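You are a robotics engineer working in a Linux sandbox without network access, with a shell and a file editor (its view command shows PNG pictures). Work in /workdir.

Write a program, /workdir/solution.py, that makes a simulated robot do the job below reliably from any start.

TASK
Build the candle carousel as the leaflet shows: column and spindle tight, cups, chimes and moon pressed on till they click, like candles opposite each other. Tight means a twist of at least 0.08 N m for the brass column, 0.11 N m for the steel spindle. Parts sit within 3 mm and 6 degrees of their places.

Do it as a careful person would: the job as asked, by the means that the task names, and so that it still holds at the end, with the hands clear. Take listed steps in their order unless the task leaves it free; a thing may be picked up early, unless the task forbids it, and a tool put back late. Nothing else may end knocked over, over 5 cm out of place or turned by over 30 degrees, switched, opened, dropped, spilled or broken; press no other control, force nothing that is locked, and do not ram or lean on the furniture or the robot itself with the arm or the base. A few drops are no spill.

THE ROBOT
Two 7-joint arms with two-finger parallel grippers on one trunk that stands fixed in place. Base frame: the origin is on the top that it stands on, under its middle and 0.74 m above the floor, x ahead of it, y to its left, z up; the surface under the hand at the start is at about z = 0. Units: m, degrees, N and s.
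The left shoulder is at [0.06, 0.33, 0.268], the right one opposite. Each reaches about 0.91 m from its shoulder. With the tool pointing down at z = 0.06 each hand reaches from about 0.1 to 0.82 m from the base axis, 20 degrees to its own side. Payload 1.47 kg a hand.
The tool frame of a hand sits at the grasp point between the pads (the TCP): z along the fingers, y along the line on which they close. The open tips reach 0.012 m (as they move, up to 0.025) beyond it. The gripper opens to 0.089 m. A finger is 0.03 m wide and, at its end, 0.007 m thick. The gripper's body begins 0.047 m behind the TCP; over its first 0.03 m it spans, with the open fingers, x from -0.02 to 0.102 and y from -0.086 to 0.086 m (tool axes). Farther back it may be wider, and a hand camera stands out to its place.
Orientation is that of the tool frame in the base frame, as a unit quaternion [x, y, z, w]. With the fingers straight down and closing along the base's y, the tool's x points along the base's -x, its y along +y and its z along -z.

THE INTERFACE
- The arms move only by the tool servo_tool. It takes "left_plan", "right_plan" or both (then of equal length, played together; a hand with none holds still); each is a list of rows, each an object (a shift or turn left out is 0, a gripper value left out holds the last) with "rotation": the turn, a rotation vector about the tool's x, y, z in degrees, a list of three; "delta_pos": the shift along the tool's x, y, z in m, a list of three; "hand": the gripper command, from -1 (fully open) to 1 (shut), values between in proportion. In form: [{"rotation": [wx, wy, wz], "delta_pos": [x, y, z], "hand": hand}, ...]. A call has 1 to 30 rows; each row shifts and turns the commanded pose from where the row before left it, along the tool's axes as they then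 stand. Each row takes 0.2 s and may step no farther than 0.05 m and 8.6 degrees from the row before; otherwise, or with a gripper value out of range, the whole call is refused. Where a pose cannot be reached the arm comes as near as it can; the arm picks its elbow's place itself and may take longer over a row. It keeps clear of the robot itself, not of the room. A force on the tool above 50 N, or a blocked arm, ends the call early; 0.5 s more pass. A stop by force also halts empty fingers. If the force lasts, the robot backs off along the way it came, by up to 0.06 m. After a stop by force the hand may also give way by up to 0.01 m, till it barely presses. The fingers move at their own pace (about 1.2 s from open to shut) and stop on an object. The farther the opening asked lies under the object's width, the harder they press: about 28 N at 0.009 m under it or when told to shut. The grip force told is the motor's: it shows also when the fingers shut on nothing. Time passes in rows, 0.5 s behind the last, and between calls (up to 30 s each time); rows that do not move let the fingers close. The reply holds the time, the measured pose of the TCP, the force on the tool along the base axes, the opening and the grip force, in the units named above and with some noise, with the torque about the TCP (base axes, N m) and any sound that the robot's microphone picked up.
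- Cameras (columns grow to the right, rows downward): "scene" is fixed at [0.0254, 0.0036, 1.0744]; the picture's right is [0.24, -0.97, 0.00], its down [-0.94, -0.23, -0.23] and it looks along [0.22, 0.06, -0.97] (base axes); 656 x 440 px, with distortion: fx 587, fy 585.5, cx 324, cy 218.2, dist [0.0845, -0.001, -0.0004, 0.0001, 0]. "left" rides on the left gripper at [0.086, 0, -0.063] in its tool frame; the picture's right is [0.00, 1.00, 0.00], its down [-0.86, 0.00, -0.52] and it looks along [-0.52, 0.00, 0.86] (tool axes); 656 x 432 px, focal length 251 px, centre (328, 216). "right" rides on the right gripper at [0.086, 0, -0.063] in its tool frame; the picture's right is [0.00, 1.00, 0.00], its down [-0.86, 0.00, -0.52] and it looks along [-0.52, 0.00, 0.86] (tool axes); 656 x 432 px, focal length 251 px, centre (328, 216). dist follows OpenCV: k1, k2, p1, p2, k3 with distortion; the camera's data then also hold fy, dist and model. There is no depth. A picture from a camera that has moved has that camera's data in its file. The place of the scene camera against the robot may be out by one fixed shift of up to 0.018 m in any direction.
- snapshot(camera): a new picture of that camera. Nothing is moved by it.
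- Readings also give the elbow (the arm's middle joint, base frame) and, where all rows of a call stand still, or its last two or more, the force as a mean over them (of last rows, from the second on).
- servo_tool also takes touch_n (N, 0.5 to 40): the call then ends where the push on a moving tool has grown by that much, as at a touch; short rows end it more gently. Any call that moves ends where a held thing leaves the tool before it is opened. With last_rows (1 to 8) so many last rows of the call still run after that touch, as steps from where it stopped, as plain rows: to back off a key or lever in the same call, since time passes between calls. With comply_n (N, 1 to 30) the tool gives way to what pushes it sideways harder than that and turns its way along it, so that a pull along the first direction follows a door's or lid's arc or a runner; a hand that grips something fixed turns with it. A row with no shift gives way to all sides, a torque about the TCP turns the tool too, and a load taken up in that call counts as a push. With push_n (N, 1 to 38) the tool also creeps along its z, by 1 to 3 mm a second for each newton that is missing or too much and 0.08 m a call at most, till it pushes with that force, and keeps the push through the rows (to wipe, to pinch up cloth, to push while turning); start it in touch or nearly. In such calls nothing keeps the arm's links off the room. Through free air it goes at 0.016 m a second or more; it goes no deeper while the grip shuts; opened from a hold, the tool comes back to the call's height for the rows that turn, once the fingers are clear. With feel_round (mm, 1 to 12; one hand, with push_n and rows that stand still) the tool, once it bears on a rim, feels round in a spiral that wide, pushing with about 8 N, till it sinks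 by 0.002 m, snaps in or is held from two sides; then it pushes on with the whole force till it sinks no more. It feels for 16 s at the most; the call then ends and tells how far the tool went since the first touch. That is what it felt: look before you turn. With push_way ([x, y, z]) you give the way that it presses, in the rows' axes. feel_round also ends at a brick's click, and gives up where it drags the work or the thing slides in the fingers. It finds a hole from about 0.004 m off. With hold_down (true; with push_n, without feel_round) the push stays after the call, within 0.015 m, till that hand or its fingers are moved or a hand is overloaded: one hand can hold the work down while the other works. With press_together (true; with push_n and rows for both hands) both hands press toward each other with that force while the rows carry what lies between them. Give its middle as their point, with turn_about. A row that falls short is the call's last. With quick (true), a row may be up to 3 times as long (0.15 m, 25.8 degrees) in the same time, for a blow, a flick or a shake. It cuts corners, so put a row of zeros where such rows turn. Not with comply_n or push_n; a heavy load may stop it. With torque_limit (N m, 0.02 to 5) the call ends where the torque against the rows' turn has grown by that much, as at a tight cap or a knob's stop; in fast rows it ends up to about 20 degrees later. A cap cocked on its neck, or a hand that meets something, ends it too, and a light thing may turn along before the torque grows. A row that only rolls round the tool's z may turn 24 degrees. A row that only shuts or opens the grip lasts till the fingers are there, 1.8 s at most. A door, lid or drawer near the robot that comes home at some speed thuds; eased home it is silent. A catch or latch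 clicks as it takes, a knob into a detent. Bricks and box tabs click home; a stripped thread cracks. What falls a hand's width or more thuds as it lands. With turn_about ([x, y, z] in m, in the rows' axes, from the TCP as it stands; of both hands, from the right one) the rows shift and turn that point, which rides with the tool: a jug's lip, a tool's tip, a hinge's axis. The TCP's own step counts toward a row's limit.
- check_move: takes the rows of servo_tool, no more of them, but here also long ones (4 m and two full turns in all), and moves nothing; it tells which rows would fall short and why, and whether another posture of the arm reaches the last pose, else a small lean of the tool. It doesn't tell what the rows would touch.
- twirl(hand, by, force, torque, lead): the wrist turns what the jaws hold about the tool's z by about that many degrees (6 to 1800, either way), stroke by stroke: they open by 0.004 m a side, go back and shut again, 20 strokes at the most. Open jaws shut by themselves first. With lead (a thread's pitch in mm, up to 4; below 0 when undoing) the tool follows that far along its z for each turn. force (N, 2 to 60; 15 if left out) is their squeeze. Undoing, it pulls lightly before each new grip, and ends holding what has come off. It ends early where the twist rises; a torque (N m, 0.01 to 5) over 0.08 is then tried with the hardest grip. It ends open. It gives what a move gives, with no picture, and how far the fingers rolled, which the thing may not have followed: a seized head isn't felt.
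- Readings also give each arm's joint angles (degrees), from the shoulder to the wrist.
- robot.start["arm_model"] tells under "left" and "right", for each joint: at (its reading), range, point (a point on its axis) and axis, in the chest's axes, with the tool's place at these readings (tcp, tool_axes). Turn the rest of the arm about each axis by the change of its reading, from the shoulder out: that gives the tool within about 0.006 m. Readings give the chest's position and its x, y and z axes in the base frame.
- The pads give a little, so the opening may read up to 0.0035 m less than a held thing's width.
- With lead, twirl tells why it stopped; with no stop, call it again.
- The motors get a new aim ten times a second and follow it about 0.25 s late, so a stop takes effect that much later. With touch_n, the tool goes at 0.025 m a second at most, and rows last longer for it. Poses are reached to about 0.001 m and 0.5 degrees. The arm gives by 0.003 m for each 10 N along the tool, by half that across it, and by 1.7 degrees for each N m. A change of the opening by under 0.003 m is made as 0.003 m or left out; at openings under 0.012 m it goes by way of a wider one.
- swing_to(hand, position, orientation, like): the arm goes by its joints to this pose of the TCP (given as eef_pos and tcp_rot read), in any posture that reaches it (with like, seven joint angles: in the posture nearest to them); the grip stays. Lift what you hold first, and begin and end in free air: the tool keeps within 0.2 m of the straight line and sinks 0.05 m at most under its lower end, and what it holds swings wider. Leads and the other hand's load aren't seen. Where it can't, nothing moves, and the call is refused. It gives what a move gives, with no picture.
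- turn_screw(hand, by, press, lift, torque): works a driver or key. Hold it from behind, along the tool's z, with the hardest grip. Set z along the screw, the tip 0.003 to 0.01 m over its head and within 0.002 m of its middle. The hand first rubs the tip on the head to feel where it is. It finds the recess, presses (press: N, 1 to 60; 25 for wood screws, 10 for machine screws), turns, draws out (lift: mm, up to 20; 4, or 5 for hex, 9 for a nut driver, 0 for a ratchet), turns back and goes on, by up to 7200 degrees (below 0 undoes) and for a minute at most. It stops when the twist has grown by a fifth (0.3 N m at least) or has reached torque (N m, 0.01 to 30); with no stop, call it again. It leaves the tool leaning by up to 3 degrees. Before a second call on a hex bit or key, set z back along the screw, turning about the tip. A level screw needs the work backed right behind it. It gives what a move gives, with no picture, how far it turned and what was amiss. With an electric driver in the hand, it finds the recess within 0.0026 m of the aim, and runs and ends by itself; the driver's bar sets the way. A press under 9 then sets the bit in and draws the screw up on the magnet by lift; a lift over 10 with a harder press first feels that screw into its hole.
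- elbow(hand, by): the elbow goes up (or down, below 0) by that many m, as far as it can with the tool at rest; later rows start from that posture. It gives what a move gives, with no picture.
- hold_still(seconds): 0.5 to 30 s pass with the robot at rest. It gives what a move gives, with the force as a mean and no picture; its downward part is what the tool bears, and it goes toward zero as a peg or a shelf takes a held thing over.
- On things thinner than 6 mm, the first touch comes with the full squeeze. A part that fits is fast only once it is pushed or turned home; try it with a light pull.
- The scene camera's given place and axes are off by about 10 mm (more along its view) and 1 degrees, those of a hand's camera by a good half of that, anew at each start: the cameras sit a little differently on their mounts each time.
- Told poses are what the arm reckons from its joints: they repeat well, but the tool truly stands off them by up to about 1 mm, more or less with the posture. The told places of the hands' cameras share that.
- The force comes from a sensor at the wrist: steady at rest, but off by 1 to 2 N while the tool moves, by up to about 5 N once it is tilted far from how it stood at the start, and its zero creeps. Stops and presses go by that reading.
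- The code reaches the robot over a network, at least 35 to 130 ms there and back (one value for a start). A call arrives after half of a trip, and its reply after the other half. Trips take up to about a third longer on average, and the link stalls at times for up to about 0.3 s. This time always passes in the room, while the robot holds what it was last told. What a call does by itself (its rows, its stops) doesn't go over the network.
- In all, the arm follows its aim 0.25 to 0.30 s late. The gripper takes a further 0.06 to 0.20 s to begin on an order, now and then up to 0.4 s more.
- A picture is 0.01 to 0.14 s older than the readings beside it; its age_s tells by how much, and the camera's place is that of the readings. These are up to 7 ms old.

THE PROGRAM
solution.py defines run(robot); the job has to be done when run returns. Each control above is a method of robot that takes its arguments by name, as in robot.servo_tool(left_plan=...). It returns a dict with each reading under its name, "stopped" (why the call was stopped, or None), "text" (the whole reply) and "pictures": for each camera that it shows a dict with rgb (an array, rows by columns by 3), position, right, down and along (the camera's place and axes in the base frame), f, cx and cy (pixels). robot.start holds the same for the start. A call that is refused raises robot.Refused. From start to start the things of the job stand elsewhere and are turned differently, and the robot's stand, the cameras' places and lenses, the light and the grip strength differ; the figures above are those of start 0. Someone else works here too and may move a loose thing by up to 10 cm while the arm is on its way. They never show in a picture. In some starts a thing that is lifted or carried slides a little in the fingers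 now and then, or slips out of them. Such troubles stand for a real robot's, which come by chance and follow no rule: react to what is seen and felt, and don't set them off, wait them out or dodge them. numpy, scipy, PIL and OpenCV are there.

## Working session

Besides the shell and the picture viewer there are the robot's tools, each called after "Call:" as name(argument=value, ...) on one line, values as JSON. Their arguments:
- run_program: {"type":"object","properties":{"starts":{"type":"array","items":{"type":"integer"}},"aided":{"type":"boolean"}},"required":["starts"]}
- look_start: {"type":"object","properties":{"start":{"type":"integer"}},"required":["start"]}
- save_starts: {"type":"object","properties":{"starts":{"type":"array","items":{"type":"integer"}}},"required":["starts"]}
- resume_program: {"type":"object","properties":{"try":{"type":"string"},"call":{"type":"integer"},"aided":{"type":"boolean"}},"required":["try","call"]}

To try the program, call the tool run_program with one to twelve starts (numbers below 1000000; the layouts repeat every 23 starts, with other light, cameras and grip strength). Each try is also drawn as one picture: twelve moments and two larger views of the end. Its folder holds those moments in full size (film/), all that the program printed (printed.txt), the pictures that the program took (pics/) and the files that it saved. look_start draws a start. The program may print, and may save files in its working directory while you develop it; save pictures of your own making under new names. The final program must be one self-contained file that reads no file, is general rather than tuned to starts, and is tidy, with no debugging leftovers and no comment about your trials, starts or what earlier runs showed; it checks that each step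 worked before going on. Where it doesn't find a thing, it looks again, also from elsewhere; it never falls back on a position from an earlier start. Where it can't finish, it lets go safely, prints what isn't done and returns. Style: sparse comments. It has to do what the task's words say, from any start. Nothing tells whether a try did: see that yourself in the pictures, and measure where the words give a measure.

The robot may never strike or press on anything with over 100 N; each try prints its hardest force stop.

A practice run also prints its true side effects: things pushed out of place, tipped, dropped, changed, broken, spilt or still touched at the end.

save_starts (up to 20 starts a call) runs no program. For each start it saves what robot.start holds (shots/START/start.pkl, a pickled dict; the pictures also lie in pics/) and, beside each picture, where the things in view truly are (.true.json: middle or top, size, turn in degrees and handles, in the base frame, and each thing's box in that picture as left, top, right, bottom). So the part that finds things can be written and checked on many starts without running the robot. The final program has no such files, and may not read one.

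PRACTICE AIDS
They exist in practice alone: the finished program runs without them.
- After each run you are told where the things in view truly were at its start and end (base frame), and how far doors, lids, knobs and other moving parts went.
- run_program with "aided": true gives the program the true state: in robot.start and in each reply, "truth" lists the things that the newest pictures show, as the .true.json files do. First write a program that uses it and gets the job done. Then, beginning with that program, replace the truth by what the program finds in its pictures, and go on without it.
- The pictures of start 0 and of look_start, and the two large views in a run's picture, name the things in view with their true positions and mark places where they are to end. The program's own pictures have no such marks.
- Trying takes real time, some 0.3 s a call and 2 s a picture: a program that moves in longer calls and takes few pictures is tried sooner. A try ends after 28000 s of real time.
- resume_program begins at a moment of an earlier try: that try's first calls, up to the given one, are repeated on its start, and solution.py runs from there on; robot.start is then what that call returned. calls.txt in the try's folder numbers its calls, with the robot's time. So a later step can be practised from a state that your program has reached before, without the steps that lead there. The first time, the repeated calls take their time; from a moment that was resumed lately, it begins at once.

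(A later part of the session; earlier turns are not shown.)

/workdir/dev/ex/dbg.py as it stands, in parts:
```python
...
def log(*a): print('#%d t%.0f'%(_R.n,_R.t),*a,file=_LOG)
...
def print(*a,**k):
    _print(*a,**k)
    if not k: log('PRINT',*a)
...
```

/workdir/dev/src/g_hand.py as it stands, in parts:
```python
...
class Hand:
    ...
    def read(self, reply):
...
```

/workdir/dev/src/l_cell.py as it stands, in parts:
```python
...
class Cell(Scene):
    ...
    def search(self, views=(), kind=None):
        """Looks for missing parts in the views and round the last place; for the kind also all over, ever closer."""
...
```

```bash
cd /workdir && cat > dev/t_lat.py <<'EOF'
import re,glob,sys,numpy as np
for f in sorted(glob.glob('runs/03[1-9]*/log.txt')+glob.glob('runs/04*/log.txt')):
    L=open(f).read().split('\n'); out=[]
    for i,l in enumerate(L):
        m=re.search(r'> screw (\w+) (\w+)',l)
        if not m: continue
        F=[]
        for k in L[i+1:i+200]:
            if ' > ' in k and 'check_c' not in k and 'face' not in k and 'bar_ask' not in k: break
            g=re.search(r'servo . \[(.*?)\] F \[(.*?)\] Mz (\S+) o (\S+)',k)
            if g and float(g[4])<20 and abs(float(g[3]))<0.04: F.append([float(x) for x in g[2].split()])
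        if F:
            F=np.array(F); out.append('%s %s n%d lat %.1f/%.1f'%(m[1][0],m[2][:3],len(F),np.median(np.hypot(F[:,0],F[:,1])),np.percentile(np.hypot(F[:,0],F[:,1]),90)))
    print(f.split('/')[1],' | '.join(out[:3]))
EOF
python3 dev/t_lat.py
```

```text
031_start1 l col n14 lat 0.7/1.7 | l spi n34 lat 0.4/1.3
031_start20 l col n16 lat 0.3/1.2 | l spi n30 lat 0.5/1.0
031_start22 l col n13 lat 0.6/1.1 | l spi n29 lat 0.3/0.7
031_start25 l col n14 lat 0.7/2.4 | l spi n24 lat 0.9/1.1
031_start29 l col n14 lat 2.7/3.3 | l spi n29 lat 0.7/2.1
031_start30 l col n17 lat 0.4/1.0 | l spi n29 lat 0.6/1.2
031_start31 l col n17 lat 3.0/3.3 | l spi n26 lat 2.6/3.2
031_start32 l col n13 lat 2.6/2.8 | l spi n33 lat 1.4/2.8
031_start33 l col n17 lat 2.9/3.3 | l spi n29 lat 0.8/1.2
031_start38 l col n12 lat 0.7/1.2 | l spi n16 lat 0.9/3.1
031_start39 l col n12 lat 2.7/3.2 | r spi n25 lat 1.0/3.1
031_start44 l col n13 lat 0.3/0.5 | l spi n28 lat 0.4/0.6
032_start23 l col n17 lat 2.6/3.2 | l spi n34 lat 0.6/2.5
032_start24 l col n13 lat 0.5/0.8 | l spi n29 lat 0.5/1.5
032_start26 l col n13 lat 0.3/0.4 | l spi n25 lat 0.4/0.6
032_start27 l col n15 lat 1.2/4.0 | l spi n29 lat 0.7/0.9
032_start28 l col n18 lat 0.9/2.6 | l spi n25 lat 3.0/3.1
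032_start34 l col n18 lat 0.5/2.8 | l spi n34 lat 0.4/1.9
032_start35 l col n17 lat 0.4/0.7 | l spi n25 lat 2.7/3.2
032_start36 l col n17 lat 0.7/3.2 | l spi n30 lat 0.7/1.0
032_start37 l col n17 lat 0.2/0.5 | l spi n26 lat 2.6/2.9
032_start40 l col n17 lat 0.4/0.9 | l spi n24 lat 0.6/2.1
032_start52 l col n13 lat 0.5/0.8 | l spi n29 lat 0.9/2.8
032_start54 l col n17 lat 0.1/0.5 | l spi n33 lat 2.9/3.3
034_start45 l col n14 lat 0.8/1.7 | l spi n25 lat 2.4/3.3
034_start47 l col n14 lat 2.5/3.3 | l spi n22 lat 0.5/0.9
034_start48 l col n18 lat 1.7/3.4 | l spi n24 lat 0.6/1.0
034_start51 l col n17 lat 0.3/1.0 | l spi n29 lat 0.2/0.7
035_start56 l col n17 lat 0.9/1.6 | l spi n25 lat 3.0/3.8
035_start57 l col n13 lat 1.3/2.9 | l spi n28 lat 2.8/3.3
035_start58 l col n18 lat 3.0/3.5 | l spi n30 lat 0.5/1.3
035_start59 l col n17 lat 0.5/0.8 | l spi n29 lat 2.1/2.8
035_start60 l col n17 lat 0.9/2.8 | l spi n26 lat 0.6/0.7
035_start61 l col n12 lat 0.9/2.9 | l spi n29 lat 0.9/2.9
035_start62 l col n13 lat 0.8/2.7 | r spi n25 lat 0.4/0.7
035_start66 l col n17 lat 0.5/1.0 | l spi n29 lat 0.4/1.3
035_start70 l col n13 lat 2.7/3.1 | l spi n33 lat 2.9/3.8
035_start74 l col n17 lat 0.9/1.5 | l spi n29 lat 1.4/3.3
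035_start89 l col n17 lat 2.2/2.9 | l spi n30 lat 0.7/0.9
035_start97 l col n17 lat 3.2/3.5 | r spi n30 lat 1.8/3.7
036_start105 l col n17 lat 0.4/2.1 | l spi n28 lat 0.7/1.6
036_start112 l col n17 lat 0.4/0.8 | l spi n29 lat 0.4/1.1
036_start120 l col n17 lat 0.6/1.1 | l spi n25 lat 0.8/1.1
036_start63 l col n17 lat 0.4/2.3 | l spi n30 lat 2.4/3.3
036_start64 l col n14 lat 0.2/0.5 | l spi n33 lat 0.4/1.2
036_start65 l col n13 lat 1.1/2.7 | l spi n29 lat 1.2/4.4
036_start67 l col n13 lat 3.0/3.1 | l spi n29 lat 0.6/3.2
036_start68 l col n13 lat 4.1/4.6 | l spi n29 lat 3.1/3.8
036_start69 l col n17 lat 0.7/2.4 | l spi n37 lat 0.6/2.5
036_start71 l col n17 lat 0.7/2.7 | l spi n31 lat 0.4/0.8
036_start72 l col n14 lat 0.3/0.5 | l spi n18 lat 1.0/3.5
036_start82 l col n17 lat 0.5/2.8 | l spi n30 lat 0.4/2.5
037_start120 l spi n27 lat 3.4/4.6
038_start143 l col n15 lat 3.2/6.1 | l spi n59 lat 2.6/3.7 | l spi n18 lat 3.5/5.3
038_start73 l col n17 lat 2.7/3.1 | l spi n56 lat 1.7/3.2 | l spi n13 lat 1.2/2.8
038_start75 l col n13 lat 0.7/0.9 | l spi n58 lat 0.8/1.1 | l spi n17 lat 0.6/1.1
038_start76 l col n17 lat 2.3/2.9 | l spi n61 lat 2.9/4.2 | l spi n18 lat 1.3/3.3
039_start71 l col n17 lat 0.5/3.0
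039_start73 l col n13 lat 2.9/4.2 | l spi n31 lat 2.6/3.1
040_start64 l col n13 lat 2.5/3.6 | l spi n29 lat 3.4/3.9
040_start82 l col n18 lat 1.9/3.2 | l spi n27 lat 0.7/2.7
```

```bash
cd /workdir && for s in 82 64; do echo == $s; grep -A400 "fetch spindle" runs/040_start$s/log.txt | grep -A230 "> insert" | cut -c1-130 | awk '/SPY/{printf "   bar %s\n",$5; next} {printf "%s", substr($0,1,108); if ($0 !~ /servo/) printf "\n"}' | sed -n 62,100p; done
```

```text
== 82
#271 t484   . servo l [ 351.8 -122.4  149.5] F [-0.1  0.1 -0.1] Mz -0.01 o 26.0 q [ 54  17   4 108  -2  54 1   bar 133.0
#272 t486   . servo l [ 351.1 -122.6  149.4] F [-1.2  0.6  0.2] Mz -0.02 o 15.6 q [ 54  17   4 108  -1  54 1   bar 133.0
#273 t488   . servo l [ 351.1 -122.7  149.1] F [ 0.3 -0.1  0. ] Mz -0.06 o 15.6 q [ 38  19  21 108  -8  55     bar 22.0
#274 t489   . servo l [ 351.1 -122.7  149. ] F [-0.2 -0.2 -0. ] Mz 0.10 o 15.6 q [ 38  19  22 108  -8  55      bar 20.0
#275 t490   . servo l [ 351.1 -122.7  149. ] F [-0.3 -0.3  0.1] Mz 0.07 o 15.6 q [ 37  19  22 108  -8  55      bar 17.0
#276 t492   . servo l [ 351.1 -122.7  149. ] F [-0.2 -0.3 -0.1] Mz 0.09 o 15.6 q [ 37  19  22 108  -9  55      bar 14.0
#277 t493   . servo l [ 351.1 -122.7  149. ] F [ 0.1 -0.2  0. ] Mz 0.10 o 15.6 q [ 36  19  23 108  -9  55      bar 11.0
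#278 t494   . servo l [ 351.1 -122.7  149. ] F [ 0.1 -0.1 -0. ] Mz 0.09 o 15.6 q [ 36  19  23 108  -9  55  -   bar 8.0
#279 t495   . servo l [ 351.1 -122.7  149. ] F [-0.2 -0.3 -0.1] Mz 0.16 o 16.1 q [ 36  19  24 108  -9  55  -   bar 7.0
#280 t497   . servo l [ 351.1 -122.6  148.9] F [ 0.  -0.1 -0.2] Mz -0.01 o 25.5 q [ 36  19  24 108  -9  55     bar 7.0
#281 t498   . servo l [ 351.2 -122.4  169.1] F [ 0.1  0.1 -0.3] Mz -0.01 o 26.0 q [ 35  17  24 106  -8  58     bar 7.0
#282 t498   . snap right
#283 t498   . snap left
#283 t498 > sits spindle
#283 t498 < sits True [351.3 -122.3 102.8] y6.6 t0.0 0.81  
#283 t498 > fetch chime
#283 t498 > inspect chime
#284 t499   . swing l [ 350.8 -122.3  239.4] F [-0.2  0.  -0.3] Mz -0.01 o 26.0 q [35 14 25 99 -6 68 -7] off
#285 t503   . swing l [299.5 320.  299.9] F [ 0.2 -0.3 -0.1] Mz -0.02 o 26.0 q [-24 -52  17 143  14  87 136]
#286 t504   . swing r [ 353.4 -298.   150. ] F [-0.4 -0.2  0.2] Mz 0.01 o 26.0 q [ -7 -30  14 158   9  52 14
#287 t505   . servo r [ 353.1 -297.9  102.6] F [-0.1 -0.3  0.1] Mz 0.01 o 26.0 q [ -8 -23  15 162   9  41 15#288 t505   . snap right
#289 t506   . servo r [ 352.9 -297.6  150.4] F [-0.5 -0.2  0.2] Mz 0.00 o 26.0 q [ -8 -30  14 158   9  52 14#290 t508   . swing r [ 299.9 -319.5  299.6] F [-0.4 -0.3  0.3] Mz 0.00 o 26.0 q [ -5 -49   5 144   4  85 14
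#291 t511   . swing r [ 319.8 -332.8  154.3] F [-0.7 -0.4  0.7] Mz -0.08 o 26.0 q [ -6 -14 -18 147  25  77  
#292 t512   . servo r [ 320.6 -332.9  113. ] F [-0.7 -0.5  0.5] Mz -0.07 o 26.0 q [ -6  -8 -18 149  28  70  #293 t512   . snap right
#293 t512 < inspect 2 views m0.87 -> [315.1 -318.8 16.7] y96.3 t2.3 m0.75 moved [0.0 -0.2 -0.9 | 0.4 1.5 0.0
#293 t512 > pick right chime
#294 t514   . servo r [ 319.9 -332.8  154.7] F [-0.5 -0.3  0.7] Mz -0.07 o 26.0 q [ -7 -14 -18 147  25  76  #295 t515   . servo r [ 320.  -332.9  154.6] F [-0.6 -0.4  0.6] Mz -0.06 o 22.1 q [ -7 -14 -18 147  25  76  #296 t516   . swing r [ 314.2 -316.7  169.2] F [-0.3 -0.1  0.2] Mz 0.00 o 22.1 q [-10 -44  14 162   9  60  6
#297 t517   . servo r [ 313.6 -316.    87.4] F [-0.7  0.1  0.3] Mz 0.01 o 22.1 q [-10 -31  18 170  10  40  6#298 t517   . snap right
#298 t517 > approach right chime
#299 t518   . servo r [ 314.4 -318.3   82.7] F [-0.1 -0.3  0.4] Mz 0.00 o 22.1 q [-10 -30  15 170  12  39  6#300 t520   . servo r [ 314.5 -318.1   58.1] F [-0.3 -0.3  0.6] Mz 0.00 o 22.1 q [-10 -23  16 172  12  31  6#301 t521   . servo r [ 314.5 -318.1   58.1] F [-0.4 -0.3  0.5] Mz 0.00 o 12.7 q [-10 -23  16 172  12  31  6#301 t521 > lift right
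#302 t524   . servo r [ 314.4 -318.2   74.6] F [-0.3 -0.1 -0.2] Mz -0.01 o 12.7 q [-10 -28  16 171  12  36  #303 t526   . servo r [ 314.  -318.   169.9] F [-0.2 -0.2 -0.2] Mz -0.01 o 12.7 q [-10 -43  13 162  10  61  #303 t526 < pick grasp [ 0.  0. 22.] w12.3 fam (0, 1) lean 0 
#303 t526 < fetch right 
#303 t526 > place right
#303 t526 > bring right
#304 t527   . swing r [ 310.5 -127.   232.1] F [-0.4 -0.4  0. ] Mz 0.01 o 12.7 q [ 11 -32  24 143  14  67  6
#305 t527   . snap right
#305 t527 > check_carousel
#305 t527 < check_carousel True [350.9 -123.0 0.0] y6.4 t0.0 0.95/1.00 
#306 t528   . servo r [ 309.7 -127.1  165. ] F [-0.4 -0.1  0. ] Mz 0.00 o 12.7 q [ 11 -28  27 151  15  54  6#307 t530   . servo r [ 310.2 -128.4  155.1] F [-0.4 -0.3  0. ] Mz 0.00 o 12.7 q [ 11 -27  28 152  15  52  6#308 t532   . swing l [309.7 -13.7 203.9] F [ 0.2 -0.1  0. ] Mz -0.03 o 26.0 q [-14 -24  45 159 108  70  44]
== 64
#256 t490   . servo l [369.5  70.1 147.4] F [-1.  -0.3  0.6] Mz -0.01 o 15.6 q [ 18  -7  22 138   3  48 148]   bar 1.0
#257 t492   . servo l [370.3  70.  147.1] F [ 0.  -0.5  0.1] Mz -0.03 o 15.6 q [ 21  -6  19 138   3  48  91]   bar -37.0
#258 t493   . servo l [370.4  70.  147.1] F [-0.2 -0.7  0.2] Mz 0.05 o 15.6 q [ 21  -6  19 138   3  48  88]   bar -40.0
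#259 t494   . servo l [370.4  69.9 147.1] F [ 0.  -0.6  0.1] Mz 0.05 o 15.6 q [ 21  -6  18 138   3  48  85]   bar -43.0
#260 t495   . servo l [370.4  69.9 147.1] F [-0.2 -0.4  0.4] Mz 0.05 o 15.6 q [ 21  -6  18 138   3  48  82]   bar -46.0
#261 t497   . servo l [370.5  69.8 147.1] F [ 0.1 -0.4  0.3] Mz 0.08 o 15.6 q [ 22  -6  18 138   3  48  79]   bar -49.0
#262 t498   . servo l [370.5  69.8 147.1] F [ 0.1 -0.4  0.2] Mz 0.08 o 15.6 q [ 22  -6  18 138   3  48  76]   bar -51.0
#263 t499   . servo l [370.5  69.8 147.1] F [ 0.1 -0.4  0.3] Mz 0.09 o 15.6 q [ 22  -6  18 138   3  48  73]   bar -54.0
#264 t501   . servo l [370.6  69.7 147.1] F [ 0.1 -0.4  0.2] Mz 0.12 o 15.6 q [ 22  -6  18 138   3  48  70]   bar -57.0
#265 t502   . servo l [370.6  69.7 147.1] F [ 0.1 -0.5  0.2] Mz 0.11 o 15.6 q [ 22  -6  18 138   3  48  67]   bar -60.0
#266 t503   . servo l [370.8  69.8 147.1] F [ 0.3 -0.5  0.4] Mz 0.22 o 16.0 q [ 22  -6  17 138   3  48  65]   bar -61.0
#267 t504   . servo l [370.8  69.7 147. ] F [-0.1 -0.3  0.4] Mz 0.00 o 25.5 q [ 22  -6  17 138   3  48  64]   bar -61.0
#268 t506   . servo l [370.3  70.4 167. ] F [-0.1 -0.1  0.3] Mz -0.01 o 25.5 q [ 22  -8  17 136   3  52  64]   bar -61.0
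#269 t506   . snap right
#270 t507   . servo l [370.2  70.5 171. ] F [-0.1 -0.4  0. ] Mz 0.00 o 25.8 q [ 22  -9  17 136   3  52  63]   bar -61.0
#271 t507   . snap left
#271 t507 > sits spindle
#271 t507 < sits True [369.4 69.4 102.8] y29.3 t0.0 0.60  
#271 t507 > fetch chime
#271 t507 > inspect chime
#272 t508   . swing l [370.5  71.6 241. ] F [ 0.  -0.1  0.1] Mz 0.00 o 25.8 q [ 22 -14  16 129   4  64  62] 
#273 t511   . swing l [299.5 320.3 300. ] F [ 0.  -0.3  0.4] Mz 0.00 o 25.5 q [-13 -50  10 144   8  85 143] 
#274 t513   . swing r [351.  -96.8 149.7] F [0.5 0.4 0.1] Mz -0.02 o 25.5 q [-31 -30  66 142  33  57 162] of
#275 t514   . servo r [350.4 -96.7 102.8] F [0.4 0.3 0.4] Mz -0.01 o 25.5 q [-37 -25  77 145  34  47 164]#276 t514   . snap right
#277 t515   . servo r [350.4 -96.5 151.1] F [0.4 0.2 0.5] Mz -0.01 o 25.5 q [-30 -31  66 142  34  57 163]#278 t518   . swing r [ 318.1 -131.8  154. ] F [0.4 0.2 0.4] Mz 0.02 o 25.5 q [ 37 -20 -22 155  41  55  59] 
#279 t519   . servo r [ 317.9 -131.8  113.2] F [0.5 0.2 0.6] Mz 0.03 o 25.5 q [ 39 -13 -24 156  48  50  50]#280 t519   . snap right
#280 t519 < inspect 2 views m0.90 -> [314.9 -118.9 17.1] y-58.2 t1.2 m0.76 moved [0.4 -0.0 -0.5 | -1.4 -1.3 
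#280 t519 > pick right chime
#281 t520   . servo r [ 317.7 -131.8  154.1] F [ 0.4 -0.1  0.3] Mz 0.01 o 25.5 q [ 36 -21 -22 155  41  55  5#282 t522   . servo r [ 317.9 -131.8  154. ] F [ 0.5 -0.1  0.5] Mz 0.03 o 22.8 q [ 36 -21 -22 155  41  55  5#283 t523   . swing r [ 314.3 -117.6  168.3] F [0.6 0.2 0.4] Mz -0.02 o 22.8 q [ 26 -23  14 149   6  54  94]
#284 t524   . servo r [ 314.  -118.1   88.8] F [0.6 0.  0.3] Mz -0.01 o 22.8 q [ 25 -12  16 155   4  37  96]#285 t524   . snap right
#285 t524 > approach right chime
#286 t525   . servo r [ 314.2 -118.8   83. ] F [0.6 0.2 0.5] Mz -0.02 o 22.8 q [ 25 -12  16 156   5  35  94]#287 t527   . servo r [ 314.8 -118.4   58.4] F [0.7 0.2 0.4] Mz -0.01 o 22.8 q [ 24  -7  16 157   3  30  96]#288 t528   . servo r [ 314.6 -118.6   58.1] F [0.5 0.1 0.4] Mz -0.01 o 12.9 q [ 24  -7  16 157   3  30  96]#288 t528 > lift right
#289 t531   . servo r [ 314.  -118.2   74.9] F [ 0.6  0.1 -0.1] Mz -0.02 o 12.9 q [ 24 -10  16 156   4  34  #290 t533   . servo r [ 314.4 -118.3  168.9] F [ 0.6  0.2 -0.2] Mz -0.02 o 12.9 q [ 25 -24  14 150   7  54  #290 t533 < pick grasp [ 0.  0. 22.] w12.3 fam (0, -1) lean 0 
#290 t533 < fetch right 
#290 t533 > place right
#290 t533 > bring right
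#291 t534   . swing r [390.7  34.  231.4] F [ 0.8  0.1 -0.3] Mz -0.02 o 12.9 q [ 41   4   7 111  -1  65 107]
#292 t534   . snap right
#292 t534 > check_carousel
```

```bash
cd /workdir && cat dev/src/f_space.py dev/src/k_plan.py; sed -n 170,178p runs/039_start71/calls.txt
```

```text
# ---------------------------------------------------------------- keeping clear

GRIPPER_MARGIN = np.array([0.6, 0.6, 1, 1, 2, 2, 2, 2, 2, 2, 5, 5, 6, 6, 6]) * MM
TOOL_BALLS = np.array([(0, 0, -0.11, 0.056), (0, 0.055, -0.06, 0.035), (0, -0.055, -0.06, 0.035), (0, 0, -0.01, 0.05),
                       (0.092, 0, -0.088, 0.026)])
FAR, ROOMY = 0.05, 0.014
# Where the tool stays on its ways if it can: low, and with a load also over the middle of the table.
EMPTY_BOUNDS, LOADED_BOUNDS, NO_BOUNDS = ((-1, -1, 0), (1, 1, 0.5)), ((0.12, -0.5, 0), (0.6, 0.5, 0.45)), ((-1,) * 3, (1,) * 3)

Way = collections.namedtuple("Way", "cost poses postures")


class Space:
    """What one hand has to keep clear of, with the other arm as it is or in a posture to come.

    The methods give the room to spare, up to FAR.
    """

    def __init__(self, hand, skip=(), extra=(), other_q=None, other_opening=None):
        cell, other = hand.cell, hand.other
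        self.hand, self.arm = hand, hand.arm
        other_q = other.q if other_q is None else other_q
        gripper = Body(gripper_shape(round((other_opening or other.opening) / MM)), other.arm.pose(other_q)[0])
        fixtures = [*cell.fixtures, *extra]
        self.points = np.vstack([b.skin() for b in (*cell.parts, *fixtures, gripper) if b not in skip and b is not hand.held])
        self.tree = cKDTree(self.points[np.unique(np.floor(self.points / 0.008) @ (1, 1e3, 1e6), return_index=True)[1]])
        self.balls = np.vstack([other.arm.balls(other_q)[0], self.arm.shoulder - np.outer(np.arange(7) * 0.04, EZ)])
        self.radii, self.unreachable = np.r_[BALL_RADIUS, [0.05] * 7], []
        self.planes = np.vstack([b.shape.planes @ inv(b.T) for b in fixtures])
        starts = np.cumsum([0] + [len(b.shape.planes) for b in fixtures])
        self.first = np.concatenate([b.shape.first + start for b, start in zip(fixtures, starts)])

    def over_fixtures(self, points):
        return outside(self.planes, self.first, points).min(-1)

    def around(self, shape, T, margin):
        back = inv(T)
        local = apply(back, self.points)
        local = local[((local > shape.corners.min(0) - FAR / 2) & (local < shape.corners.max(0) + FAR / 2)).all(1)]
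        corner_margin = np.repeat(np.broadcast_to(margin, len(shape.pieces)), [len(p) for p in shape.pieces])
        return min((shape.depth(local) - margin).min(initial=FAR / 2),
                   (shape.depth(apply(back, self.balls)).min(1) - self.radii).min() - 0.012,
                   (self.over_fixtures(apply(T, shape.corners)) - corner_margin).min())

    def tool(self, T, opening, load=None):
        """load is a body in the tool's frame."""
        spare = self.around(gripper_shape(round(opening / MM)), T, GRIPPER_MARGIN)
        return spare if load is None or spare < 0 else min(spare, self.around(load.shape, T @ load.T, 0.5 * MM))

    def sweep(self, poses, opening, load=None, enough=0.0):
        spare = self.tool(poses[0], opening, load)
        for A, B in zip(poses, poses[1:]):
            for T in steps(A, B, 0.008, 5):
                if spare < enough:
                    return spare
                spare = min(spare, self.tool(T, opening, load))
        return spare

    def links(self, q):
        balls = self.arm.balls(q)
        moving, radius = balls[:, BALL_LINK > 1], BALL_RADIUS[BALL_LINK > 1]
        gaps = [np.minimum(self.tree.query(moving, distance_upper_bound=0.12)[0], self.over_fixtures(moving)) - radius - 0.01,
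                (norm(moving[:, :, None] - self.balls[:-7]) - BALL_RADIUS).min(2) - radius - 0.015]
        T = self.arm.pose(q)
        tool = TOOL_BALLS[:, :3] @ T[:, :3, :3].transpose(0, 2, 1) + T[:, None, :3, 3]
        for far_end, radii, last_link in ((tool, TOOL_BALLS[:, 3], 4), (balls[:, 26:], BALL_RADIUS[26:], 2)):
            near_end = BALL_LINK <= last_link
            gaps.append((norm(far_end[:, :, None] - balls[:, None, near_end]) - BALL_RADIUS[near_end]).min(2) - radii)
        return np.hstack(gaps).min(1).clip(max=FAR)

    def at_least(self, poses, opening, load):
        """A quick lower bound on the tool's room in many poses."""
        pieces = gripper_shape(round(opening / MM)).pieces + ([load.skin()] if load else [])
        centres = np.array([(piece.min(0) + piece.max(0)) / 2 for piece in pieces])
        radii = np.array([norm(piece - centre).max() for piece, centre in zip(pieces, centres)])
        balls = centres @ poses[:, :3, :3].transpose(0, 2, 1) + poses[:, None, :3, 3]
        gaps = np.minimum(self.tree.query(balls, distance_upper_bound=0.14)[0], self.over_fixtures(balls))
        gaps = np.minimum(gaps, (norm(balls[:, :, None] - self.balls) - self.radii).min(2))
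        return (gaps - radii).min(1) - 0.012

    def swing(self, a, b, opening, load):
        """Whether the joints can go straight from a to b; near either end it may be as tight as that end is."""
        def needed(first, last, enough):
            return np.minimum(enough, np.minimum(first + 0.1 * gone, last + 0.1 * gone[::-1]) - 0.002)

        coarse = self.arm.pose(np.linspace(a, b, 9))
        length = norm(np.diff(coarse[:, :3, 3], axis=0)).sum() + 0.002 * np.abs(b - a).max()
        path = np.linspace(a, b, int(length / 0.014) + 2)
        links, poses, gone = self.links(path), self.arm.pose(path), np.linspace(0, length, len(path))
        if (links < needed(links[0], links[-1], 0.004)).any():
            return False
        bound = self.at_least(poses, opening, load)
        least = needed(*(ROOMY if bound[i] > ROOMY else self.tool(poses[i], opening, load) for i in (0, -1)), ROOMY)
        return all(self.tool(poses[i], opening, load) >= least[i] for i in np.argsort(bound) if bound[i] < least[i])

    def route(self, goals, opening, load, bounds, effort):
        """Postures that lead to one of the goals: trees grow from both ends until they meet."""
        rng, arm = self.hand.cell.rng, self.arm
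        ends = arm.pose(np.array([self.hand.q, goals[0]]))[:, :3, 3]
        low, high = np.minimum(bounds[0], ends.min(0) - 0.03), np.maximum(bounds[1], ends.max(0) + 0.03)

        def free(a, b):
            places = arm.pose(np.linspace(a, b, 9))[:, :3, 3]
            return ((low < places) & (places < high)).all() and self.swing(a, b, opening, load)

        def roomy(q, spare):
            return self.links(q[None])[0] > 0.005 and self.tool(arm.pose(q)[0], opening, load) > spare

        def sprout(q, first):
            T = arm.pose(q)[0]
            by = (0.07 * EZ, -0.08 * T[:3, 2], 0.16 * EZ)[first] if first < 3 else rng.normal((0, 0, 0.03), 0.06)
            (new,), (reached,) = arm.solve(moved(T, by), q[None])
            if not reached or first > 2 and rng.random() < 0.5:
                home = (0, -40, 0, 125, 0, 80, q[6]) - q
                new = q + rng.random() * (0.6 * home + rng.normal(size=7) * (35, 20, 25, 25, 40, 30, 70))
            T = arm.pose(new)[0]
            tame = first < 3 or arm.room(new) > 12 and T[2, 3] < 0.58 and T[2, 2] < 0.3 and abs(new[2]) < 100
            fine = tame and arm.room(new) > 5 and arm.plainness(new[None])[0] > 0.9
            return new if fine and roomy(new, ROOMY) and free(q, new) else None

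        def shortened(route):
            ahead = next(i for i in range(len(route) - 1, 0, -1) if i == 1 or free(route[0], route[i]))
            return [route[ahead]] + (shortened(route[ahead:]) if ahead < len(route) - 1 else [])

        for goal in goals:
            if free(self.hand.q, goal):
                return [goal]
        trees = [[self.hand.q]], [[goal] for goal in goals]
        for earlier in self.hand.trail[:-6:-1]:
            if not (roomy(earlier, 0.004) and free(trees[0][-1][-1], earlier)):
                break
            trees[0].append([*trees[0][-1], earlier])
            for goal in goals:
                if free(earlier, goal):
                    return shortened([*trees[0][-1], goal])
        for number in range(effort):
            mine, theirs = trees[number % 2], trees[1 - number % 2]
            branch = mine[0 if number < 6 else rng.integers(len(mine))]
            if (new := sprout(branch[-1], number // 2)) is not None:
                mine.append([*branch, new])
                for other in sorted(theirs, key=lambda other: norm(other[-1] - new))[:3]:
                    if free(new, other[-1]):
                        route = [*branch, new, *other[::-1]]
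                        return shortened(route[::-1] if number % 2 else route)
        return None

    def way(self, poses, opening, load=None, above=0.0, margin=0.003):
        """How the tool can come down on the first pose from a safe height and follow the others, if it can."""
        if any(np.abs(T - poses[0])[:3].max(0) @ (1, 1, 1, 10) < 0.4 for T in self.unreachable):
            return None
        bottom = lowest(gripper_shape(round(opening / MM)), poses[0])
        if load:
            bottom = min(bottom, lowest(load.shape, poses[0] @ load.T))
        high = moved(poses[0], max(0, max(above, self.hand.cell.level()) + 0.008 - bottom) * EZ)
        if self.sweep([poses[0], high], opening, load, margin) < margin:
            return None
        postures, cost = self.tracks(self.arm.postures(high, self.hand.q), [high, *poses])
        if not len(postures):
            self.unreachable.append(poses[0])
            return None
        return Way(cost.min(), [high, *poses], postures[np.argsort(cost)])

    def tracks(self, postures, poses):
        """Those of the postures from which the arm can follow the poses, and their costs."""
        paths = self.arm.follow(postures, poses)
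        paths = paths[~np.isnan(paths).any((1, 2))]
        for shunned in self.hand.shunned:
            paths = paths[np.abs(paths - shunned)[..., :6].max(2).min(1) > 12]
        spare = self.links(paths.reshape(-1, 7)).reshape(paths.shape[:2]).min(1)
        cost = self.arm.awkwardness(paths.reshape(-1, 7)).reshape(paths.shape[:2]).max(1)
        cost += np.abs(paths[:, 0] - self.hand.q).max(1) / 200 + np.maximum(0, 0.03 - spare) / 0.02
        return paths[spare > 0.004, 0], cost[spare > 0.004]


# ---------------------------------------------------------------- choosing grasps, seats and viewpoints

PARKED = np.array([-4.0, -49, 4, 144, 3, 85, 148])


def picks(hand, part, grasps, usable, extra=lambda grasp: 0):
    """The usable grasps that the hand can take on the part as it lies: cost, grasp, way and length of the run-in."""
    cell, space, options = hand.cell, Space(hand, skip=[part]), []
    resting = moved(part.T, np.clip(-hovering(part.shape, part.T[None], cell.floor)[0], 0, 0.002) * EZ)
    for grasp in grasps:
        tool = resting @ grasp.T
        if tool[2, 2] < -0.35 and (spare := space.tool(tool, grasp.width)) > 0:
            if (spare := min(spare, space.tool(tool, grasp.wide))) > 0:
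                cost = grasp.cost + 2 * (1 + tool[2, 2]) + cramped(spare) / 2 + extra(grasp) + cell.luck()
                options.append((cost + abs(wrapped(yaw_of(tool @ inv(hand.T)))) / 360, grasp, tool))
    for cost, grasp, tool in (option for option in ranked(options) if usable(option[1])):
        hang = lowest(gripper_shape(round(grasp.width / MM)), tool) - lowest(part.shape, part.T)
        for run_in in (0.03, 0.1):
            start = tool @ shift(0, 0, -run_in)
            if space.sweep([tool, start], grasp.wide) > 0:
                poses = [start, tool, moved(tool, 0.06 * EZ)]
                if way := space.way(poses, grasp.wide, above=cell.level() + max(0, hang), margin=0.001):
                    back = [moved(T, 0.004 * EZ) for T in (tool, start, way.poses[0])]
                    brushes = space.sweep(back, grasp.width, Body(part.shape, grasp.grip), -MM) < -MM
                    yield cost + way.cost + 4 * brushes, grasp, way, run_in
                    if not brushes:
                        break


def righting(part, grasp, grip):
    """The tool's attitude in which it can stand the part up, or so nearly that it settles upright; None if there is none."""
    if part.kind == "vane":
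        return None
    full = frame((aligning(part.T[:3, 2], EZ) @ part.T @ inv(grip))[:3, :3])
    plumb = aligning(full[:3, 2], -EZ) @ full
    for T in [full, *steps(full, plumb, 1, 6)[:3]]:
        if T[2, 2] < -0.5 and lowest(shape_of(part.kind), T @ grip) < lowest(gripper_shape(round(grasp.wide / MM)), T) + 0.002:
            return T
    return None


def drags(hand, part):
    """Where the shut fingertips can bear on the part, over its feet, to draw it into the open: cost and way."""
    cell, space, skin, shut = hand.cell, Space(hand, skip=[part]), part.skin(), gripper_shape(0)
    feet = skin[skin[:, 2] < skin[:, 2].min() + 0.0015, :2]
    support = cKDTree(cell.rng.dirichlet(np.full(len(feet), 2 / len(feet)), 600) @ feet)
    shifts = [by for by in lathe((0.05, 0), (0.02, 0), n=16)
              if min(space.around(part.shape, moved(part.T, s * by + 0.004 * EZ), 0) for s in (0.2, 0.6, 1)) > 0]
    options = []
    for point, yaw, lean, aside in itertools.product(part.skin(60), range(0, 360, 15), (0, 20, 35, 48), (-0.004, 0.004)):
        attitude = pointing(yaw, lean)
        tool = moved(attitude, point - apply(attitude, (0.015 if lean else 2.5 * aside, aside, tip_of(0))))
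        if shut.depth(apply(inv(tool), skin)).min() > -MM and (spare := space.tool(tool, 0)) > 0:
            cost = 300 * support.query(point[:2])[0] + 40 * point[2] + lean / 25 + cramped(spare) / 2
            options.append((cost + cell.luck(), tool))
    shifts.sort(key=lambda by: cell.luck() / 100 - cell.openness(skin + by, part).mean())
    for cost, tool in ranked(options):
        for by, run_in in itertools.product(shifts[:5], (0, 0.1)):
            over, back = moved(tool, 0.008 * EZ), shift(0, 0, -run_in)
            poses = [over @ back, over, tool, moved(tool, by), moved(over, by), moved(over, by) @ back]
            if space.sweep([*poses, moved(poses[-1], 0.07 * EZ)], 0) > 0 and (way := space.way(poses, 0, margin=-MM)):
                yield cost + way.cost, way
                break


def seatings(hand, part, grasp, grip, other_q=None):
    """The seats on which the hand can set the part in this grip: cost, host, seat and way."""
    cell, joint = hand.cell, JOINTS[part.kind]
    space, others, options = Space(hand, [part], (), other_q), cell.solids(part), []
    weights = sum(vane.seat[:2, 0] for vane in cell.fitted("vane"))
    for (host, spot), yaw in itertools.product(cell.seats(part.kind), range(0, 360, joint.yaw)):
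        seat = spot @ turn(EZ, yaw)
        tool = host.T @ seat @ inv(grip)
        spare = space.tool(tool, grasp.loose)
        if spare > -0.001 and (spare := min(spare, space.tool(tool, grasp.width))) > -0.001:
            eye = apply(tool, hand.camera[:3, 3]) + 0.02 * EZ
            mouth = apply(host.T @ seat, circle(0.007, joint.clear * MM + 0.003, n=8))
            cost = cramped(spare) + 4 * hidden(eye, mouth, [o for o in others if o is not host]).mean()
            cost += abs(wrapped(yaw_of(tool @ inv(hand.T)))) / 720 + 2 * max(0, hand.side * tool[1, 2])
            options.append((cost + (norm(weights + seat[:2, 0]) if part.kind == "vane" else 0), host, seat, tool))
    for cost, host, seat, tool in ranked(options):
        hover = moved(tool, (joint.clear + 6) * MM * EZ)
        if way := space.way([hover, tool], grasp.loose, Body(shape_of(part.kind), grip), cell.top() + 0.008, -0.001):
            yield cost + way.cost, host, seat, way


def fitting_costs(hand, part):
    """A function that gives the cost of fitting the part from a hold, with the other hand parked; inf if it can't be."""
    costs = {}

    def cost(hold):
        if hold.family not in costs:
            costs[hold.family] = (cheapest(seatings(hand, part, hold, hold.grip, PARKED), 2) or [np.inf])[0]
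        return costs[hold.family]

    return cost


def takeovers(kind, grasp, grip, fitting):
    """The holds that this grip leaves free for the other hand, with their costs."""
    shut, wide = (Body(gripper_shape(round(opening / MM)), inv(grip)) for opening in (grasp.width, grasp.wide))
    for hold in holds_of(kind):
        spare = np.inf if fitting(hold) < np.inf else 0
        for back, fingers in ((0, shut), (0, wide), (0.02, shut), (0.05, shut)):
            if spare > 0.0025:
                spare = min(spare, clearance(Body(gripper_shape(round(hold.wide / MM)), hold.T @ shift(0, 0, -back)), fingers))
        if spare > 0.0025:
            yield hold.cost + cramped(spare) + fitting(hold), hold


def meetings(giver, part, grasp, grip, fitting):
    """Where the other hand can take the part over in a hold: cost, hold, the giver's pose and its way."""
    taker, load, space = giver.other, Body(shape_of(part.kind), grip), Space(giver, skip=[part])
    for cost, hold in ranked(takeovers(part.kind, grasp, grip, fitting))[:4]:
        mine, theirs = inv(grip)[:3, 2], hold.T[:3, 2]
        across = unit(theirs - mine) * giver.side
        up = unit(np.cross(across, np.cross(-mine - theirs + 1e-3 * hold.T[:3, 0], across)))
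        level = frame(np.array([np.cross(across, up), across, up]))
        places = [(z / 0.1 + abs(y - 0.17 * giver.side) / 0.3 + (abs(yaw) + abs(pitch) + abs(roll)) / 70,
                   moved(turn(EZ, yaw) @ turn(EY, pitch) @ turn(EX, roll) @ level @ shift(*-hold.centre), (x, y, z)))
                  for x in (0.3, 0.38) for y in (-0.2, 0, 0.2) for z in (0.14, 0.19, 0.26, 0.34)
                  for yaw in (0, -35, 35) for pitch in (0, -35, 35) for roll in (0, -20, 20)]
        tries = 0
        for extra, T in ranked(places):
            tool, start = T @ inv(grip), T @ hold.T @ shift(0, 0, -0.05)
            if tries > 25 or min(space.tool(tool, grasp.wide, load), space.tool(start, hold.wide)) < 0.015:
                continue
            tries += 1
            way = space.way([tool, tool @ shift(0, 0, -0.05)], grasp.wide, load)
            if way and apart(way.poses[0], tool)[0] < 0.03:
                posture = giver.arm.follow(way.postures[:1], way.poses[:2])[0, -1]
                theirs = Space(taker, [part], (), posture, grasp.width).way([start, T @ hold.T], hold.wide, margin=0.001)
                if theirs:
                    yield cost + extra + way.cost + theirs.cost, hold, tool, way._replace(postures=way.postures[:1])
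                    tries += 8


def viewpoints(hand, points, distance, heading, leans, unlike, subjects):
    """Poses from which the hand's camera sees the points, from another side than the eyes in unlike; with their ways."""
    space, middle, options = Space(hand), points.mean(0), []
    others = [*hand.cell.solids(*subjects), *hand.cell.room[1:], hand.other.gripper(),
              Body(Balls(hand.other.arm.balls(hand.other.q)[0], BALL_RADIUS))]
    for yaw, (number, lean) in itertools.product(range(0, 360, 20), enumerate(leans)):
        eye = apply(hand.facing(middle, distance, pointing(heading + yaw, lean)), hand.camera[:3, 3])
        cost = 5 * hidden(eye, points, others).mean() + abs(wrapped(yaw)) / 120 + 0.25 * number
        cost += sum(max(0, 55 - angle(eye - middle, other - middle)) / 12 for other in unlike)
        options += [(cost + 3 * (far - 1), hand.facing(middle, distance * far, pointing(heading + yaw, lean)))
                    for far in (1, 1.2, 1.5, 1.8)]
    for cost, T in ranked(options):
        if space.tool(T, hand.opening) > 0.018 and (way := space.way([T], hand.opening, margin=0.014)) and way.cost < 3.5:
            yield T, way
170 304.1 s swing_to
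171 305.7 s swing_to
172 306.9 s servo_tool
173 307.0 s snapshot
174 307.9 s servo_tool
175 309.5 s servo_tool
176 310.3 s servo_tool
177 311.1 s servo_tool
178 312.0 s servo_tool
```

```bash
cd /workdir && cat dev/src/d_kin.py; grep -h "robot's body\|would meet" runs/*/log.txt dev/keep/logs/* | cut -c1-230 | sed 's/F \[[^]]*\] Mz [^ ]* //; s/right hand out of reach, approached as far as the arm can//; s/left hand out of reach, approached as far as the arm can//' | sort -u -k6,12 | head -40
```

```text
# ---------------------------------------------------------------- the arms

# Balls round the links of the stretched-out arm, from its shoulder: link, x, y, z, radius.
ARM_BALLS = np.array([
    (0, 0, 0, -0.24, 0.052), (0, 0, 0, -0.2, 0.052), (0, 0, 0, -0.16, 0.052), (0, 0, 0, -0.12, 0.052),
    (1, 0, 0, -0.08, 0.052), (1, 0, 0.01, -0.04, 0.054), (1, 0, 0, 0, 0.052), (1, 0, 0.04, 0, 0.052),
    (2, 0, 0.075, 0, 0.052), (2, 0, 0.075, 0.045, 0.048), (2, 0, 0.06, 0.085, 0.048), (2, 0, 0.02, 0.1, 0.05),
    (2, 0, 0, 0.125, 0.05), (2, 0, 0, 0.16, 0.05), (3, 0, 0, 0.2, 0.05), (3, 0.025, -0.005, 0.245, 0.052),
    (3, 0.0525, 0, 0.293, 0.05), (3, 0.0525, -0.04, 0.293, 0.05), (4, 0.0525, -0.075, 0.293, 0.05),
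    (4, 0.025, -0.07, 0.33, 0.047), (4, 0, -0.045, 0.36, 0.047), (4, -0.025, -0.005, 0.38, 0.048),
    (4, -0.025, 0, 0.42, 0.047), (4, -0.025, 0, 0.46, 0.047), (5, -0.025, 0, 0.5, 0.046),
    (5, -0.025, -0.025, 0.53, 0.044), (5, -0.025, -0.06, 0.56, 0.038), (5, -0.025, -0.07, 0.6, 0.038),
    (5, -0.025, -0.06, 0.6355, 0.044), (5, -0.025, -0.02, 0.6355, 0.044), (6, -0.025, 0.025, 0.6355, 0.044),
    (6, -0.063, 0.01, 0.64, 0.044), (6, -0.101, 0, 0.635, 0.044), (6, -0.101, 0, 0.665, 0.044),
    (6, -0.101, 0, 0.695, 0.044), (6, -0.101, 0, 0.725, 0.044)])
BALL_LINK = ARM_BALLS[:, 0].astype(int)
BALL_RADIUS = ARM_BALLS[:, 4]


class Arm:
    """Kinematics of one arm; joint angles in degrees, batched along the first axis."""

    def __init__(self, model, chest):
        back, points, axes = chest, [], []
        for point, axis, at in zip(np.array(model["point"]), unit(model["axis"]), model["at"]):
            points.append(apply(back, point))
            axes.append(back[:3, :3] @ axis)
            back = back @ shift(*point) @ turn(axis, -at) @ shift(*-point)
        self.tool = back @ frame(Rotation.from_matrix(np.array(model["tool_axes"]).T).as_matrix(), model["tcp"])
        self.points, self.axes = np.array(points), np.array(axes)
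        self.spin = np.array([cross_matrix(w) for w in axes])
        self.spin2 = self.spin @ self.spin
        self.low, self.high = np.array(model["range"]).T
        self.shoulder = self.points[0]
        self.side = np.sign(self.axes[0, 2])
        self.centres = self.shoulder + ARM_BALLS[:, 1:4] * (1, self.side, 1)

    def links(self, q):
        a = np.radians(q)[:, :, None, None]
        joint = np.zeros((len(q), 7, 4, 4))
        joint[..., :3, :3] = np.eye(3) + np.sin(a) * self.spin + (1 - np.cos(a)) * self.spin2
        joint[..., :3, 3] = self.points - (joint[..., :3, :3] @ self.points[:, :, None])[..., 0]
        joint[..., 3, 3] = 1
        out = np.empty((len(q), 8, 4, 4))
        out[:, 0] = np.eye(4)
        for i in range(7):
            out[:, i + 1] = out[:, i] @ joint[:, i]
        return out

    def pose(self, q):
        return self.links(np.atleast_2d(q))[:, 7] @ self.tool

    def balls(self, q):
        L = self.links(np.atleast_2d(q))[:, BALL_LINK]
        return (L[..., :3, :3] @ self.centres[:, :, None])[..., 0] + L[..., :3, 3]

    def solve(self, targets, q, rounds=30):
        """Joint angles near q that reach the targets, and which of them do."""
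        q = np.array(q, float)
        for i in range(rounds + 1):
            L = self.links(q)
            T = L[:, 7] @ self.tool
            rot = Rotation.from_matrix(targets[..., :3, :3] @ T[:, :3, :3].transpose(0, 2, 1)).as_rotvec()
            miss = np.c_[targets[..., :3, 3] - T[:, :3, 3], 0.25 * rot]
            if i == rounds or norm(miss).max(initial=0) < 2e-5:
                return q, norm(miss) < 3e-4
            w = (L[:, :7, :3, :3] @ self.axes[:, :, None])[..., 0]
            p = (L[:, :7, :3, :3] @ self.points[:, :, None])[..., 0] + L[:, :7, :3, 3]
            J = np.concatenate([np.cross(w, T[:, None, :3, 3] - p), 0.25 * w], 2)
            damping = (1e-5 + 0.02 * norm(miss))[:, None, None] * np.eye(6)
            step = np.degrees(J @ np.linalg.solve(J.transpose(0, 2, 1) @ J + damping, miss[..., None]))[..., 0]
            q += step / np.maximum(1, np.abs(step).max(1, keepdims=True) / 25)

    def room(self, q):
        return np.minimum(q - self.low, self.high - q).min(-1)

    def plainness(self, q):
        """Falls from 1 to 0 toward postures with the wrist straight or high over the shoulder, at which swings go astray."""
        wrist = self.balls(q)[:, 29] - self.shoulder
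        return np.minimum(np.abs(q[:, 5]) / 25, norm(wrist - 0.45 * EZ) / 0.2).clip(max=1)

    def awkwardness(self, q):
        tight = np.maximum(0, 25 - np.minimum(q - self.low, self.high - q))
        straight_wrist = np.maximum(0, 25 - np.abs(q[..., 5]))
        elbow = self.balls(q)[:, 16, 2]
        twisted = (q[..., 2] / 150) ** 2 + (q[..., 4] / 170) ** 2 + 0.8 * (q[..., 5] < 0)
        return ((tight ** 2).sum(-1) + straight_wrist ** 2) / 300 + 8 * np.maximum(0, 0.52 - elbow) + twisted

    def postures(self, target, near=None):
        """Different joint sets that reach the target, within the joints' ranges."""
        wrist = apply(target, (0, 0, -0.2)) - self.shoulder
        bearing = np.degrees(np.arctan2(wrist[1], wrist[0]))
        side = self.side
        seeds = np.array([(side * (bearing - swivel), -10, side * swivel, 125, roll, 60 if abs(roll) < 100 else -30, 0)
                          for swivel in (-60, -30, 0, 30, 60) for roll in (-150, -70, 0, 70, 150)], float)
        rot = Rotation.from_matrix(self.pose(seeds)[:, :3, :3].transpose(0, 2, 1) @ target[:3, :3]).as_quat()
        seeds[:, 6] = side * np.degrees(2 * np.arctan2(rot[:, 2], rot[:, 3]))
        if near is not None:
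            seeds = np.vstack([near, seeds])
        q, reached = self.solve(target, seeds)
        q = (q + 178) % 360 - 178
        q[:, 3] = (q[:, 3] + 90) % 360 - 90
        return q[reached & (self.room(q) > 4)]

    def follow(self, q, poses):
        """The postures passed on straight lines through the poses from each of q; NaN where that fails."""
        path, here = [q], poses[0]
        for pose in poses[1:]:
            for T in steps(here, pose, 0.04, 20):
                q, reached = self.solve(T, q, 8)
                path.append(np.where((reached & (self.room(q) > 4))[:, None], q, np.nan))
            here = pose
        return np.stack(path, 1)
#822 t1240   . servo r [ 180.3 -368.6   85.4] o 0.0  !! : row 1 (row 1: the arm would meet the robot's body; short by 0.005 m and 0.0 degrees) | h
#835 t1273   . servo r [ 181.  -369.3   85.5] o 0.0  !! : row 1 (row 1: the arm would meet the robot's body; short by 0.005 m and 0.0 degrees) | head
#837 t1280   . servo r [ 181.  -369.3   85.6] o 0.0  !! : row 1 (row 1: the arm would meet the robot's body; short by 0.046 m and 0.0 degrees) | head
#824 t1248   . servo r [ 181.1 -368.8   85.7] o 0.0  !! : row 1 (row 1: the arm would meet the robot's body; short by 0.047 m and 0.0 degrees) | h
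#864 t1349   . servo r [ 181.9 -365.7   84.6] o 0.0  !! : row 1 (row 1: the arm would meet the robot's body; short by 0.045 m and 0.0 degrees) | h
#862 t1342   . servo r [ 182.  -365.6   85.6] o 0.0  !! : row 1 (row 1: the arm would meet the robot's body; short by 0.005 m and 0.0 degrees) | h
#928 t1465   . servo r [ 182.2 -366.8   85.5] o 0.0  !! : row 1 (row 1: the arm would meet the robot's body; short by 0.005 m and 0.0 degrees) | head
#930 t1472   . servo r [ 182.3 -366.7   85.7] o 0.0  !! : row 1 (row 1: the arm would meet the robot's body; short by 0.047 m and 0.0 degrees) | head
#165 t318   . servo r [ 185.1 -264.7   84.6] o 21.2  !! : row 3 (row 3: the arm would meet the robot's body; short by 0.03 m and 0.0 degrees)
#149 t293   . servo r [ 185.7 -264.4   55.5] o 21.6  !! : row 1 (row 1: the arm would meet the robot's body; short by 0.005 m and 1.0 degrees)
#155 t282   . servo r [ 185.7 -264.6   87.9] o 21.3 q [ 76 -27 -35 164 157 -41  -2] !! : row 3 (row 3: the arm would meet the robot's body; short by 
#177 t311   . servo r [ 186.1 -264.1   35.6] o 21.3 q [  -5   -9   26  165 -169  -24  -54] !! : row 1 (row 1: the arm would meet the robot's body; short
#979 t1556   . servo r [ 186.1 -299.9   44.9] o 0.0  !! : row 4 (row 4: the arm would meet the robot's body; short by 0.007 m and 0.0 degrees)
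#176 t310   . servo r [ 186.2 -264.1   35.6] o 21.3 q [  -5   -9   26  165 -169  -24  -54] !! : row 1 (row 1: the arm would meet the robot's body; sh
#175 t310   . servo r [ 186.3 -264.2   34.3] o 21.3 q [  -5   -8   27  165 -169  -24  -53] !! : row 5 (row 5: the arm would meet the robot's body;
#966 t1521   . servo r [ 187.3 -334.6   85.2] o 0.0  !! : row 2 (row 2: the arm would meet the robot's body; short by 0.017 m and 0.0 degrees)
#1007 t1441   . servo r [ 192.9 -319.8   84. ] o 22.6 q [ 29  -9 -11 158 170 -42 -15] !! : row 2 (row 2: the arm would meet the robot's body; sho
#751 t1142   . servo r [ 201.6 -273.9   47.7] o 16.8  !! : row 3 (row 3: the arm would meet the robot's body; short by 0.002 m and 4.0 degrees)
#772 t1160   . servo r [ 202.  -275.    46.8] o 16.7 q [  77  -33  -37  176  135  -29 -138] !! : row 3 (row 3: the arm would meet the robot's bod
#765 t1201   . servo r [ 202.8 -275.3   46.9] o 16.8  !! : row 3 (row 3: the arm would meet the robot's body; short by 0.002 m and 4.0 degrees)
#981 t1576   . servo r [ 308.8 -188.    69.8] o 1.5 q [-11 -20  71 163 141  -6  38] !! head pan, tilt: [12.8, 68.8] | stops so far: 1 | stopped in row 10 (right hand): the arm was blocked (arm near the 
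#981 t1576 PRINT Trouble: the right hand was stopped: stopped in row 10 (right hand): the arm was blocked (arm near the robot's body); the commanded pose is now the measured one.
#981 t1576 < set_down TROUBLE the right hand was stopped: stopped in row 10 (right hand): the arm was blocked (arm near the robot's body); the commanded pose is now the measured one
```

```bash
cd /workdir && cat dev/ev.py | head -30; grep -n "def gripper_shape" -A32 dev/src/c_parts.py; ls runs/039_start71/ev | head -20
```

```text
exec(open('/workdir/dev/lib.py').read())
exec(open('/workdir/dev/ex/pk.py').read())
def out(ims,cols=4): sheet(ims,'/workdir/dev/v/a.png',cols=cols)
_load=load
def load(pat,robot=None):
    c,a,k=_load(pat,robot)
    cell=c if isinstance(c,Scene) else c.cell
    if not hasattr(cell,'back'): cell.back=back_wall(cell.leaflet.T[0,3]+0.185)
    cell.__dict__.setdefault('misses',[]); Body.carrier=None
    for h in cell.hands.values(): h.__dict__.setdefault('shunned',[])
    return c,a,k
88:def gripper_shape(millimetres, camera=True):
89-    """Two pads, two backings, then the links, the body, the camera and the wrist."""
90-    h, tip = millimetres / 2, tip_of(millimetres * MM) / MM
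91-    knee = apply(turn(EX, np.degrees(knuckle_angle(millimetres * MM))), (0, 45, 18))[1:] + (35, -91)
92-
93-    def link(half, r, *joints):
94-        return np.vstack([circle(r, x, y, z, n=8)[:, [2, 0, 1]] for y, z in joints for x in (-half, half)])
95-
96-    finger = [block((-15.2, 15.2), (h, h + 7), (tip - 40, tip)), block((-7.5, 7.5), (h + 6, h + 14), (tip - 42, tip - 10)),
97-              link(15, 8, (20, -76), (h + 11, tip - 46)), link(9, 9, (h + 11, tip - 46), (h + 26, tip - 61)),
98-              link(9, 9, (35, -91), knee, (h + 26, tip - 61))]
99-    body = [np.vstack([block((-22, 28), (-44, 44), (-47,)), block((-24, 30), (-53, 53), (-70,)),
100-                       lathe((38, -100), (38, -150), n=12), block((-24, 24), (-53, 53), (-120,))]),
101-            block((-58, -30), (-18, 18), (-128, -83)), block((76, 108), (-16, 16), (-104, -68)),
102-            np.vstack([block((30,), (-14, 14), (-132, -112)), block((95,), (-14, 14), (-108, -88))]),
103-            rod(40, -280, -150, n=8)]
104-    return Solid([p * (1, side, 1) for p in finger for side in (1, -1)] + body[:5 if camera else 2])
0045_identify.pkl
0045_locate_fixtures.pkl
0056_fetch.pkl
0064_pick.pkl
0075_place.pkl
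0078_check_carousel.pkl
0084_follow_slide.pkl
0084_insert.pkl
0084_measure.pkl
0140_fetch.pkl
0140_sits.pkl
0149_pick.pkl
0158_fetch.pkl
0166_pick.pkl
```

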